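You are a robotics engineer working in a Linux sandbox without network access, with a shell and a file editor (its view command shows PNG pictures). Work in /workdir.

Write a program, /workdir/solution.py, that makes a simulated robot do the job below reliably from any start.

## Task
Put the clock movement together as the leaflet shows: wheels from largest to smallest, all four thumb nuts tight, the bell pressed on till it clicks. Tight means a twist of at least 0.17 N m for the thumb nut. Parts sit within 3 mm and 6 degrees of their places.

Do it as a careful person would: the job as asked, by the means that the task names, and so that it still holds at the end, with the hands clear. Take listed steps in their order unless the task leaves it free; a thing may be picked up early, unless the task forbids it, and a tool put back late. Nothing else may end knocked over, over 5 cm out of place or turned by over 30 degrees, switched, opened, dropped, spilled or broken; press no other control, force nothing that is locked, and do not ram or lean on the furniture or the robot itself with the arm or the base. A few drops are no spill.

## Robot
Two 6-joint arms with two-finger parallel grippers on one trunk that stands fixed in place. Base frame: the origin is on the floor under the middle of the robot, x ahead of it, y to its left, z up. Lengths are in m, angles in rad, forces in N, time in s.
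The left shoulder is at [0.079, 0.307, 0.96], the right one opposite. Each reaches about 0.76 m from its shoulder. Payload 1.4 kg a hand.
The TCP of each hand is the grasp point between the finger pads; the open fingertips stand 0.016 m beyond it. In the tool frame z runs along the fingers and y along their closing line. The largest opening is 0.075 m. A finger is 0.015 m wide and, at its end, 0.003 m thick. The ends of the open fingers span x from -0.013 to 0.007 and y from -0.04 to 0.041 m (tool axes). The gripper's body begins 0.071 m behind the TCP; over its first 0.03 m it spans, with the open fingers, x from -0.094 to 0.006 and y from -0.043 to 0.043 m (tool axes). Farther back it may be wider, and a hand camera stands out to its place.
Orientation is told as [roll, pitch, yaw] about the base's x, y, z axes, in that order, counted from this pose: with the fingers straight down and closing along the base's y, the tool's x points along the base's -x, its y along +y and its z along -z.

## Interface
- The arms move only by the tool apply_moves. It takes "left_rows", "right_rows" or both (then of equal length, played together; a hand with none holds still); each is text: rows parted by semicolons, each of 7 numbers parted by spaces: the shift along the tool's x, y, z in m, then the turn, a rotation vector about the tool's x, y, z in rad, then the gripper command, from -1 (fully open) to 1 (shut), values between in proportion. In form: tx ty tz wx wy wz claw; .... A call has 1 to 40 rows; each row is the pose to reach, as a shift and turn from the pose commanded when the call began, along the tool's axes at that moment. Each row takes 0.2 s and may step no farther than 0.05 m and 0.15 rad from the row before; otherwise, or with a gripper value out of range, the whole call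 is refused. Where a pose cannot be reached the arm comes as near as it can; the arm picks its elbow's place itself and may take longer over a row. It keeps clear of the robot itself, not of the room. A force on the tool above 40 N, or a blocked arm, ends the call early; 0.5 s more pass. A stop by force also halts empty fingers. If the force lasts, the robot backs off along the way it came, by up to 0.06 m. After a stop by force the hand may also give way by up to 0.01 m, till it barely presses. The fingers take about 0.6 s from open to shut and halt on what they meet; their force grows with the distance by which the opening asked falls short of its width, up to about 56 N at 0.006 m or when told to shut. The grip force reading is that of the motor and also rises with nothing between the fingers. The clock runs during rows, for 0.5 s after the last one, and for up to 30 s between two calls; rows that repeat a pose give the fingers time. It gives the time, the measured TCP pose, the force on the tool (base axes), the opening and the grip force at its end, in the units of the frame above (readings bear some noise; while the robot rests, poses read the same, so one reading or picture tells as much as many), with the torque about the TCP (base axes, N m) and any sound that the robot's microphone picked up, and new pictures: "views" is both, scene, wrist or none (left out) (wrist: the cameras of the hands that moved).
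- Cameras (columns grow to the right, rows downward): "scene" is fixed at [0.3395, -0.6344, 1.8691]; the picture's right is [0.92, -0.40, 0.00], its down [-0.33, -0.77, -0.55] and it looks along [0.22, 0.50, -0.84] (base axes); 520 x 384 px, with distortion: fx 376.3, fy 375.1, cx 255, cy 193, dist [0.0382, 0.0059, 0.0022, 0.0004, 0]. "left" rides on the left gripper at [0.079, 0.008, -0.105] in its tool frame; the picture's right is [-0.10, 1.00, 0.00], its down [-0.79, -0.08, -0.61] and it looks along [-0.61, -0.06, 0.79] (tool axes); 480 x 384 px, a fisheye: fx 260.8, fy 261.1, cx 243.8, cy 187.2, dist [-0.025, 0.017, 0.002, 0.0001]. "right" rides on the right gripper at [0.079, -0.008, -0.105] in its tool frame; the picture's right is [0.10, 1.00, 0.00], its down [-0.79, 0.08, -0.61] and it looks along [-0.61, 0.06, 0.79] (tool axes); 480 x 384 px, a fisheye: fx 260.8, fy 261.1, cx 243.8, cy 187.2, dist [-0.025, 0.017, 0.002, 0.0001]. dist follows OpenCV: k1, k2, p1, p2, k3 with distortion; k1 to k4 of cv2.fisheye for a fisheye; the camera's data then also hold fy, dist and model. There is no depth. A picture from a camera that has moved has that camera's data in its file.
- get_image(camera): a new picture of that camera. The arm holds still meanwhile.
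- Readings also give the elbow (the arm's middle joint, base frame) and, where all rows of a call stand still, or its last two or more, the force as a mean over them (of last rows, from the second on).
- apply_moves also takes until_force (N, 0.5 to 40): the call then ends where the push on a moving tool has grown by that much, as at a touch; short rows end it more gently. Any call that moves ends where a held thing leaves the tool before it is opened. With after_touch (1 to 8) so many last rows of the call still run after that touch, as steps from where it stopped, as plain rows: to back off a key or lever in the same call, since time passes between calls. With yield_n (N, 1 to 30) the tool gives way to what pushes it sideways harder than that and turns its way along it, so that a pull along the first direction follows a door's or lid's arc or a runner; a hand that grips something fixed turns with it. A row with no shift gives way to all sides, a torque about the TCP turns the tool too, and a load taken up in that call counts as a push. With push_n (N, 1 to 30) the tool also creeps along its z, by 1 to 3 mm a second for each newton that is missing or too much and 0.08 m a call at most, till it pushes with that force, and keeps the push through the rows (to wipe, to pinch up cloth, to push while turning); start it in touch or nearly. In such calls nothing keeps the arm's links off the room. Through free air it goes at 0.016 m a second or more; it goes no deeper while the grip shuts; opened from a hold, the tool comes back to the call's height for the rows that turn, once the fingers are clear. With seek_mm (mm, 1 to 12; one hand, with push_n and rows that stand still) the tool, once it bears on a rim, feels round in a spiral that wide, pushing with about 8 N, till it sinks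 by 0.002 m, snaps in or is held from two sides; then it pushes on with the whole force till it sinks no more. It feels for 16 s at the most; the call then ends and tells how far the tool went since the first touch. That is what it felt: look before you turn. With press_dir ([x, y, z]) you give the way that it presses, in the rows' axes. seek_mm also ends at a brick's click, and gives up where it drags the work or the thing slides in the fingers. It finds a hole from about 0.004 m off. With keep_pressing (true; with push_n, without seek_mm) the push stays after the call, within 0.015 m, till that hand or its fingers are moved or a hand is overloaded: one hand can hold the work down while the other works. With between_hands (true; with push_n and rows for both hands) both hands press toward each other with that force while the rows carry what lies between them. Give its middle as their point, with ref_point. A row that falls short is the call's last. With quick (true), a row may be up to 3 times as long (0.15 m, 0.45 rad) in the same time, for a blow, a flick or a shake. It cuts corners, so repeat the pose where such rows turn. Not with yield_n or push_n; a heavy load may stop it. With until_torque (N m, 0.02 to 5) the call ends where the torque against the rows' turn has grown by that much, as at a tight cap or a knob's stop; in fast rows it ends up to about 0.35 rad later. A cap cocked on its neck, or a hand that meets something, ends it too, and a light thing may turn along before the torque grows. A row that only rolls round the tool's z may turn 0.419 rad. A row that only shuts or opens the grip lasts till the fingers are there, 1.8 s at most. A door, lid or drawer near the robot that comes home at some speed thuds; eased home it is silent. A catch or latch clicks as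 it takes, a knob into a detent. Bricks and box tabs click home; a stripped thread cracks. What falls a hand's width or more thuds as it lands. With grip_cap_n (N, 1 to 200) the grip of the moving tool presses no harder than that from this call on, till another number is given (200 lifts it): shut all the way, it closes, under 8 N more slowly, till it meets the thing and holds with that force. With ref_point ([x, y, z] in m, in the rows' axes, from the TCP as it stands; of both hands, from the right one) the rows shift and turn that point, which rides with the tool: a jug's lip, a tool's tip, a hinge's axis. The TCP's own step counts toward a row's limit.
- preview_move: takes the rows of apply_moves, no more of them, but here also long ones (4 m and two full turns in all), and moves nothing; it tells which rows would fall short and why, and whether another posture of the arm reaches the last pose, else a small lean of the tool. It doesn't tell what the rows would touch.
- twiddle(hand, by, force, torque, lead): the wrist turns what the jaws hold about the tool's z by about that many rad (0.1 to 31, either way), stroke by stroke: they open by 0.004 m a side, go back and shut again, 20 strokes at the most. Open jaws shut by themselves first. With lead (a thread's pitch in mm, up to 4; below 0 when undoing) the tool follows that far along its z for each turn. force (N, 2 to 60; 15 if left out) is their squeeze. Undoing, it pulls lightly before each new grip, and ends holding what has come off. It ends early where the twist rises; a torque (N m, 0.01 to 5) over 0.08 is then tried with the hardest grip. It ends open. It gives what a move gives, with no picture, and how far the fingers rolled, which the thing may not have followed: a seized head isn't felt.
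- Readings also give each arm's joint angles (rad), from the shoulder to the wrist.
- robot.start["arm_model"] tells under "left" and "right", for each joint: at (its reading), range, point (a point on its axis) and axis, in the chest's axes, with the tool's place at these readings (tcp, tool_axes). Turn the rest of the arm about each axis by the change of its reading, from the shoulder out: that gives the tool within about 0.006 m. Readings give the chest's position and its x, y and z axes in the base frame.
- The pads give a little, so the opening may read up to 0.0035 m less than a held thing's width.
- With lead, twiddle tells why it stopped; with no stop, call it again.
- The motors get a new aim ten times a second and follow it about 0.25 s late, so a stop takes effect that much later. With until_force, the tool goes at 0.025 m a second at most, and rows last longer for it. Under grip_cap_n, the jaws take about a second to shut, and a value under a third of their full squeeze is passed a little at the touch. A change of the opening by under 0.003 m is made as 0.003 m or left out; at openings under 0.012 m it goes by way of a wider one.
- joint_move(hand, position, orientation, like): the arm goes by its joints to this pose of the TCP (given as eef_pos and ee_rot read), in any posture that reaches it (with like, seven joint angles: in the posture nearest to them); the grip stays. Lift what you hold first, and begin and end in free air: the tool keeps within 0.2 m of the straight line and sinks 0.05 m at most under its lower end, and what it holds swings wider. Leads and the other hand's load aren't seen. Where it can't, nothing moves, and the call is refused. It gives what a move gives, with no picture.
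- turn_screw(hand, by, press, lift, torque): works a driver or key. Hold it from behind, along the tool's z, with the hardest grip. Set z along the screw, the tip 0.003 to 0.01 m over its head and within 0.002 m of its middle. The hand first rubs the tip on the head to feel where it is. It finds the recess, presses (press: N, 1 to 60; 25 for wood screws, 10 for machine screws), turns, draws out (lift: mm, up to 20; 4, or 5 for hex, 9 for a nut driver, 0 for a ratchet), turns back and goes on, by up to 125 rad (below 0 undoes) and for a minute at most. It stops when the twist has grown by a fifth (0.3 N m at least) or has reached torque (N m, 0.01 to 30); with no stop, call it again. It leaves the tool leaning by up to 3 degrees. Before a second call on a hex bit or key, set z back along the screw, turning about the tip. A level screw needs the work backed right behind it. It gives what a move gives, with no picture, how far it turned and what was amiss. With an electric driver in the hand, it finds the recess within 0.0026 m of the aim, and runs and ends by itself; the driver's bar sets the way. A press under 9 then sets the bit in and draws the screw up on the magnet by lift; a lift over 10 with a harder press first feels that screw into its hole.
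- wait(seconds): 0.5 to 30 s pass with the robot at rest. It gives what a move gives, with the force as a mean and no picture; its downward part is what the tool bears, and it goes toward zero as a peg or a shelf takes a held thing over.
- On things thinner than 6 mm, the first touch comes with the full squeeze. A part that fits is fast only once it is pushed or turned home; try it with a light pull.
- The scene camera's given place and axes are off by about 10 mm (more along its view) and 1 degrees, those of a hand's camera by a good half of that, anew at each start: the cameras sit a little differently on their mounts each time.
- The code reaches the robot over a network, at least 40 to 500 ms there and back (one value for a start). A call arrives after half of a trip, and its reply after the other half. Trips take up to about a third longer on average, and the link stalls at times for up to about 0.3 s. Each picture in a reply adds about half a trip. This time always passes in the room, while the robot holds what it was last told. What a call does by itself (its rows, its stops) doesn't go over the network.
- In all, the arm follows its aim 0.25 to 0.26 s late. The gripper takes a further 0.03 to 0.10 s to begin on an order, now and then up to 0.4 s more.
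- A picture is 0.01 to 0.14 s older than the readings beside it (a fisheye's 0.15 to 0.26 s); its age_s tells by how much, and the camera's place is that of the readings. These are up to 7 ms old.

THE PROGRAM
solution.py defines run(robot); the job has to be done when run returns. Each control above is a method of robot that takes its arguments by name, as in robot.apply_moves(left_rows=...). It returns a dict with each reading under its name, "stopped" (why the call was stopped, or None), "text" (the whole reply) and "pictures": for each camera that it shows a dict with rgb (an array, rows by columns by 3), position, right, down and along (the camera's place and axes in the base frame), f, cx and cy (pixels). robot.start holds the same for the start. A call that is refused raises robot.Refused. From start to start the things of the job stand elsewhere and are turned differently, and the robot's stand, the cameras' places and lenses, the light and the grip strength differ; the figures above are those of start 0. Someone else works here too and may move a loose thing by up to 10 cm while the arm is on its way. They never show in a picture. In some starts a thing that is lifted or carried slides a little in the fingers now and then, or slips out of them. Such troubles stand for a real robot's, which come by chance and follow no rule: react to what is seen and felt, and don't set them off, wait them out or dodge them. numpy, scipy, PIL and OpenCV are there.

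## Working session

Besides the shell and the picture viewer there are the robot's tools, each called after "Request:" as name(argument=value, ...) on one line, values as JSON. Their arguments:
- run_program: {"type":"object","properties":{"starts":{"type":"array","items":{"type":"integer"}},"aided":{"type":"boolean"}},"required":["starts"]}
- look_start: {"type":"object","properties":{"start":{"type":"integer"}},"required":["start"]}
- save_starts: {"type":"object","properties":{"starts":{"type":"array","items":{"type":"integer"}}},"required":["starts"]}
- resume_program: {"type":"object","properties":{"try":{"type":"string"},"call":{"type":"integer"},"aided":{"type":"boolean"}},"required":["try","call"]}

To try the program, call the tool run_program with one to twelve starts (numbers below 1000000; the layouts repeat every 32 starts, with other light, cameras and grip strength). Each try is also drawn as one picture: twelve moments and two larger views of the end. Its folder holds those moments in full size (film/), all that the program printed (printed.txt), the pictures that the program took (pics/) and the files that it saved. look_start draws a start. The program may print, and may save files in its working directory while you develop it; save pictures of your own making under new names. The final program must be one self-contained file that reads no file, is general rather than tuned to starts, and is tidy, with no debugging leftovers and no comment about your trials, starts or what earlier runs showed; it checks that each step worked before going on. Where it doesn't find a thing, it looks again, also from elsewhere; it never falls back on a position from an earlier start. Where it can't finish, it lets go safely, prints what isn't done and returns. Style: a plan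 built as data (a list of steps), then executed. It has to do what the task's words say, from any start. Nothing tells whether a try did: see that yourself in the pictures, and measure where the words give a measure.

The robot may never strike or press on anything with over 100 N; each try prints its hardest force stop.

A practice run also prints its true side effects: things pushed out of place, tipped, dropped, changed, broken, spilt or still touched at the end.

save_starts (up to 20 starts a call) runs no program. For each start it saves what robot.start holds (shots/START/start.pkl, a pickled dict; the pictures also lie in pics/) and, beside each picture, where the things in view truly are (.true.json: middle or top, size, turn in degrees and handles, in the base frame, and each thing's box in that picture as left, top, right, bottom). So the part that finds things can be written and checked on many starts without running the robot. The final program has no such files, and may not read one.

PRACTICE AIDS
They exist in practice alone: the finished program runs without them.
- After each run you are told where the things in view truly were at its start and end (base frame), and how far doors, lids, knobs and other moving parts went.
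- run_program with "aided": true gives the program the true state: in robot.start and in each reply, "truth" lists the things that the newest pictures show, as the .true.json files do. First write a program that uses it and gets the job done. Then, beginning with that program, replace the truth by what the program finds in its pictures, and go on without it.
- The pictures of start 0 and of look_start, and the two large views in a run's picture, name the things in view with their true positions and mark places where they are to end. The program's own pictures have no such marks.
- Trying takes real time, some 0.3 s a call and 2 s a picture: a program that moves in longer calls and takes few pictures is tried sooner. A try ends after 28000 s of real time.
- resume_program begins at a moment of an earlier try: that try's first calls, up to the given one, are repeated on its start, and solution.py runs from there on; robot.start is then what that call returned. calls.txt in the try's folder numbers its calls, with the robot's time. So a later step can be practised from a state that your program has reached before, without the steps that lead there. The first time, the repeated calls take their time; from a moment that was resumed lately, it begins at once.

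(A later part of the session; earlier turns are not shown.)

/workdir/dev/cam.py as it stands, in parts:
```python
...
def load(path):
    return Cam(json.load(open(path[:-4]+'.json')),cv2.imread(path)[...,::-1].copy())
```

Request:
run_program(starts=[30,28,20], aided=true)

```text
start 30: the program ran to its end; ended at 50 s after 25 calls; force stops 0; side effects: none; picture: runs/016_start30/film.png
truly, at the start (base frame, m): clock back plate middle [0.608, 0.036, 0.803], turned 73.0 degrees; spring barrel middle [0.445, 0.28, 0.788], turned -91.0 degrees; large wheel middle [0.446, 0.357, 0.788], turned -91.0 degrees; middle wheel middle [0.444, 0.207, 0.788], turned -91.0 degrees; small wheel middle [0.443, 0.144, 0.788], turned -91.0 degrees; blued pillar middle [0.378, 0.338, 0.789], turned -91.0 degrees; blued pillar middle [0.377, 0.282, 0.789], turned -91.0 degrees; blued pillar middle [0.376, 0.226, 0.789], turned -91.0 degrees; blued pillar middle [0.375, 0.17, 0.789], turned -91.0 degrees; clock front plate middle [0.464, -0.191, 0.786], turned -14.0 degrees; thumb nut middle [0.595, -0.115, 0.767], turned -8.0 degrees; thumb nut middle [0.452, -0.328, 0.767], turned -103.0 degrees; thumb nut middle [0.616, -0.175, 0.767], turned 157.0 degrees; thumb nut middle [0.524, -0.414, 0.767], turned -60.0 degrees; copper bell middle [0.429, -0.51, 0.774], turned 99.0 degrees; green baize board middle [0.414, 0.252, 0.772], turned -91.0 degrees
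truly, at the end (base frame, m): clock back plate middle [0.498, 0.018, 0.803], turned 120.0 degrees; spring barrel middle [0.445, 0.28, 0.788], turned -91.0 degrees; large wheel middle [0.446, 0.357, 0.788], turned -91.0 degrees; middle wheel middle [0.444, 0.207, 0.788], turned -91.0 degrees; small wheel middle [0.443, 0.144, 0.788], turned -91.0 degrees; blued pillar middle [0.378, 0.338, 0.789], turned -91.0 degrees; blued pillar middle [0.377, 0.282, 0.789], turned -91.0 degrees; blued pillar middle [0.376, 0.226, 0.789], turned -91.0 degrees; blued pillar middle [0.375, 0.17, 0.789], turned -91.0 degrees; clock front plate middle [0.464, -0.191, 0.786], turned -14.0 degrees; thumb nut middle [0.595, -0.115, 0.767], turned -8.0 degrees; thumb nut middle [0.452, -0.328, 0.767], turned -103.0 degrees; thumb nut middle [0.616, -0.175, 0.767], turned 157.0 degrees; thumb nut middle [0.524, -0.414, 0.767], turned -60.0 degrees; copper bell middle [0.429, -0.51, 0.774], turned 99.0 degrees; plate rest middle [0.438, -0.205, 0.765], turned -90.0 degrees
truly, parts that move: sewing drawer number two slides from 0 (shut) to 133 (open) mm: 0 at the start, 0 to 0 on the way, 0 at the end

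start 28: the program ran to its end; ended at 45 s after 25 calls; force stops 0; side effects: none; picture: runs/016_start28/film.png
truly, at the start (base frame, m): clock back plate middle [0.618, 0.015, 0.803], turned 173.0 degrees; spring barrel middle [0.559, 0.276, 0.788], turned -102.0 degrees; large wheel middle [0.575, 0.351, 0.788], turned -102.0 degrees; middle wheel middle [0.544, 0.205, 0.788], turned -102.0 degrees; small wheel middle [0.532, 0.143, 0.788], turned -102.0 degrees; blued pillar middle [0.504, 0.346, 0.789], turned -102.0 degrees; blued pillar middle [0.493, 0.291, 0.789], turned -102.0 degrees; blued pillar middle [0.482, 0.236, 0.789], turned -102.0 degrees; blued pillar middle [0.47, 0.181, 0.789], turned -102.0 degrees; clock front plate middle [0.495, -0.149, 0.786], turned -4.0 degrees; thumb nut middle [0.421, -0.394, 0.767], turned -40.0 degrees; thumb nut middle [0.423, -0.294, 0.767], turned -93.0 degrees; thumb nut middle [0.635, -0.109, 0.767], turned 1.0 degrees; thumb nut middle [0.57, -0.364, 0.767], turned 120.0 degrees; copper bell middle [0.638, -0.337, 0.774], turned -32.0 degrees; green baize board middle [0.524, 0.255, 0.772], turned -102.0 degrees
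truly, at the end (base frame, m): clock back plate middle [0.519, -0.024, 0.803], turned 146.0 degrees; spring barrel middle [0.559, 0.276, 0.788], turned -102.0 degrees; large wheel middle [0.575, 0.351, 0.788], turned -102.0 degrees; middle wheel middle [0.544, 0.205, 0.788], turned -102.0 degrees; small wheel middle [0.532, 0.143, 0.788], turned -102.0 degrees; blued pillar middle [0.504, 0.346, 0.789], turned -102.0 degrees; blued pillar middle [0.493, 0.291, 0.789], turned -102.0 degrees; blued pillar middle [0.482, 0.236, 0.789], turned -102.0 degrees; blued pillar middle [0.47, 0.181, 0.789], turned -102.0 degrees; clock front plate middle [0.486, -0.158, 0.786], turned -11.0 degrees; thumb nut middle [0.421, -0.394, 0.767], turned -40.0 degrees; thumb nut middle [0.423, -0.294, 0.767], turned -93.0 degrees; thumb nut middle [0.635, -0.109, 0.767], turned 1.0 degrees; thumb nut middle [0.57, -0.364, 0.767], turned 120.0 degrees; copper bell middle [0.638, -0.337, 0.774], turned -32.0 degrees; plate rest middle [0.488, -0.155, 0.765], turned -90.0 degrees

start 20: the program ran to its end; ended at 53 s after 25 calls; force stops 0; side effects: none; picture: runs/016_start20/film.png
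truly, at the start (base frame, m): clock back plate middle [0.643, -0.003, 0.803], turned -167.0 degrees; spring barrel middle [0.55, 0.25, 0.788], turned -98.0 degrees; large wheel middle [0.561, 0.327, 0.788], turned -98.0 degrees; middle wheel middle [0.54, 0.178, 0.788], turned -98.0 degrees; small wheel middle [0.532, 0.116, 0.788], turned -98.0 degrees; blued pillar middle [0.491, 0.316, 0.789], turned -98.0 degrees; blued pillar middle [0.483, 0.261, 0.789], turned -98.0 degrees; blued pillar middle [0.475, 0.205, 0.789], turned -98.0 degrees; blued pillar middle [0.468, 0.15, 0.789], turned -98.0 degrees; clock front plate middle [0.507, -0.201, 0.786], turned -96.0 degrees; thumb nut middle [0.547, -0.323, 0.767], turned 60.0 degrees; thumb nut middle [0.475, -0.409, 0.767], turned -80.0 degrees; thumb nut middle [0.666, -0.197, 0.767], turned 107.0 degrees; thumb nut middle [0.644, -0.403, 0.767], turned -177.0 degrees; copper bell middle [0.686, -0.137, 0.774], turned -98.0 degrees; green baize board middle [0.517, 0.227, 0.772], turned -98.0 degrees
truly, at the end (base frame, m): clock back plate middle [0.54, 0.026, 0.803], turned -146.0 degrees; spring barrel middle [0.541, 0.258, 0.788], turned -103.0 degrees; large wheel middle [0.558, 0.333, 0.788], turned -103.0 degrees; middle wheel middle [0.525, 0.187, 0.788], turned -103.0 degrees; small wheel middle [0.511, 0.125, 0.788], turned -103.0 degrees; blued pillar middle [0.475, 0.274, 0.789], turned -103.0 degrees; blued pillar middle [0.463, 0.219, 0.789], turned -103.0 degrees; blued pillar middle [0.45, 0.165, 0.789], turned -103.0 degrees; clock front plate middle [0.507, -0.201, 0.786], turned -96.0 degrees; thumb nut middle [0.547, -0.323, 0.767], turned 60.0 degrees; thumb nut middle [0.475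, -0.409, 0.767], turned -80.0 degrees; thumb nut middle [0.666, -0.197, 0.767], turned 107.0 degrees; thumb nut middle [0.644, -0.403, 0.767], turned -177.0 degrees; copper bell middle [0.686, -0.137, 0.774], turned -98.0 degrees; green baize board middle [0.505, 0.237, 0.772], turned -103.0 degrees; plate rest middle [0.507, -0.201, 0.765], turned -96.0 degrees
```

```bash
cd /workdir; for s in 30 28; do cut -c1-200 runs/016_start$s/log.txt | grep -vE '^  (look|trim|held)|^settle' | tail -n +3 | awk '/^    /{printf "%s\n",$0;next}{printf "\n%s",$0}' | grep -v '^$' | sed 's/open 0.00.*\[(\[/ /' | cut -c1-190 | awk 'NR<5||NR%2==1'; done; grep -E 'heard' -r runs/01[2-5]*/log.txt | cut -c1-30,150-260 | head; python - <<'E'
import pickle
for r in ('013_start24','014_start24','015_start24'):
    L=pickle.load(open(f'runs/{r}/log.pkl','rb'))
    print(r,[(i,o['heard']) for i,(n,k,o) in enumerate(L) if 'heard' in o])
E
```

```text
offsets [0. 0. 0. 0. 0. 0.]
pin left 31.0
grip 8 err [0. 0. 0.] lag [ -1.   8. -15.  11.  -3.  -4.] F [0.4, 0.2, 1.0] M [-0.23, 0.08, 0.0] open 0.0038 50.9  
drag 9 err [ 7.05  0.73 -0.29] lag [-8. -8. 11. 19. -4. -1.] F [5.2, -1.1, 0.1] M [-0.1, 0.19, -0.05]  0.608, 0.036, 0.803], 73.0, 0, [0.76, 0.847])]
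drag 10 err [14.28  2.07 -0.67] lag [-19. -23.  25.  53.  -2.  -3.] F [7.2, -1.9, 0.2] M [-0.22, 0.29, -0.01]  0.608, 0.036, 0.803], 73.0, 0, [0.76, 0.847])]
drag 12 err [5.88 8.5  0.03] lag [-38. -16.   5.  86.  24.  22.] F [9.8, -1.0, -0.4] M [-0.56, 0.08, 0.14]  0.585, 0.042, 0.803], 85.0, 0, [0.76, 0.847])]
drag 14 err [-1.44 11.27 -0.35] lag [-52. -17.  17.  39.  46.  15.] F [6.0, 4.4, 0.0] M [-0.77, 0.14, 0.07]  0.562, 0.044, 0.804], 97.0, 0, [0.76, 0.847])]
drag 16 err [-0.46 14.59  0.59] lag [-69.  -9.  20. -19.  76.   4.] F [4.7, 8.1, 2.3] M [-0.82, 0.19, 0.15]  0.546, 0.047, 0.805], 107.0, 1, [0.76, 0.85])]
drag 18 err [ 3.51  2.56 -0.3 ] lag [-61. -13.  20.  -4.  94.  -2.] F [7.9, 6.0, 0.3] M [-0.34, 0.28, 0.09]  0.535, 0.032, 0.805], 111.0, 1, [0.76, 0.85])]
drag 20 err [ 1.46 -2.63 -1.84] lag [-55. -16.   5.  36.  94.   0.] F [5.3, 5.3, 0.3] M [-0.33, 0.16, 0.1]  0.516, 0.023, 0.804], 116.0, 0, [0.76, 0.847])]
drag 22 err [-0.44 -3.92 -1.81] lag [-47. -24.   7.  47.  89.  -4.] F [7.0, 3.3, -0.5] M [-0.29, 0.0, 0.04]  0.498, 0.018, 0.803], 120.0, 0, [0.76, 0.847])]
    [([0.498, 0.018, 0.803], 120.0, 0, [0.76, 0.847])]
offsets [0. 0. 0. 0. 0. 0.]
stud right 25.0
grip 8 err [0. 0. 0.] lag [ 0.  5. -1.  2. -6. -1.] F [-3.2, -1.7, -0.6] M [0.15, -0.06, 0.04] open 0.0056 57.3  
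drag 9 err [ 6.9   1.68 -0.  ] lag [ 5. -6.  7. 25.  3.  6.] F [5.4, 1.4, 1.0] M [0.06, 0.16, 0.06]  0.618, 0.015, 0.803], 173.0, 0, [0.76, 0.847])]
drag 10 err [14.11  2.36 -0.1 ] lag [ 12. -16.  16.  66.   4.  11.] F [6.5, 1.4, -1.4] M [0.2, 0.11, 0.07]  0.618, 0.015, 0.803], 173.0, 0, [0.76, 0.847])]
drag 12 err [ 9.12  1.29 -0.51] lag [ 20. -20.   5. 134.  -9.  -6.] F [8.3, 1.6, -2.9] M [0.36, -0.04, 0.0]  0.603, 0.007, 0.803], 167.0, 0, [0.76, 0.847])]
drag 14 err [ 1.2  -1.19  0.36] lag [ 22. -21.   8. 129. -11. -13.] F [10.0, 4.2, -3.5] M [0.21, 0.04, -0.12]  0.582, -0.003, 0.803], 161.0, 0, [0.76, 0.847])]
drag 16 err [-0.65 -1.57 -0.29] lag [ 24. -27.  21. 108. -14. -16.] F [7.7, 1.6, -1.6] M [0.35, 0.04, -0.11]  0.566, -0.009, 0.803], 157.0, 0, [0.76, 0.847])]
drag 18 err [-1.03 -0.99 -0.8 ] lag [ 24. -27.  16. 108. -15. -14.] F [5.0, 0.2, -3.0] M [0.37, 0.06, -0.13]  0.551, -0.015, 0.803], 153.0, 0, [0.76, 0.847])]
drag 20 err [ 0.21  0.24 -0.31] lag [ 22. -32.  24. 100. -13.  -6.] F [8.3, 1.2, -3.6] M [0.32, 0.12, -0.05]  0.537, -0.019, 0.803], 149.0, 0, [0.76, 0.847])]
drag 22 err [-0.49 -0.15 -0.45] lag [ 22. -32.  23.  98. -12.  -5.] F [9.7, 3.1, -4.4] M [0.28, 0.21, 0.01]  0.52, -0.024, 0.803], 147.0, 0, [0.76, 0.847])]
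    [([0.519, -0.024, 0.803], 146.0, 0, [0.76, 0.847])]
runs/015_start24/log.txt:press.0135 54.5  {'heard': 'snap'}
013_start24 []
014_start24 []
015_start24 [(41, 'snap')]
```

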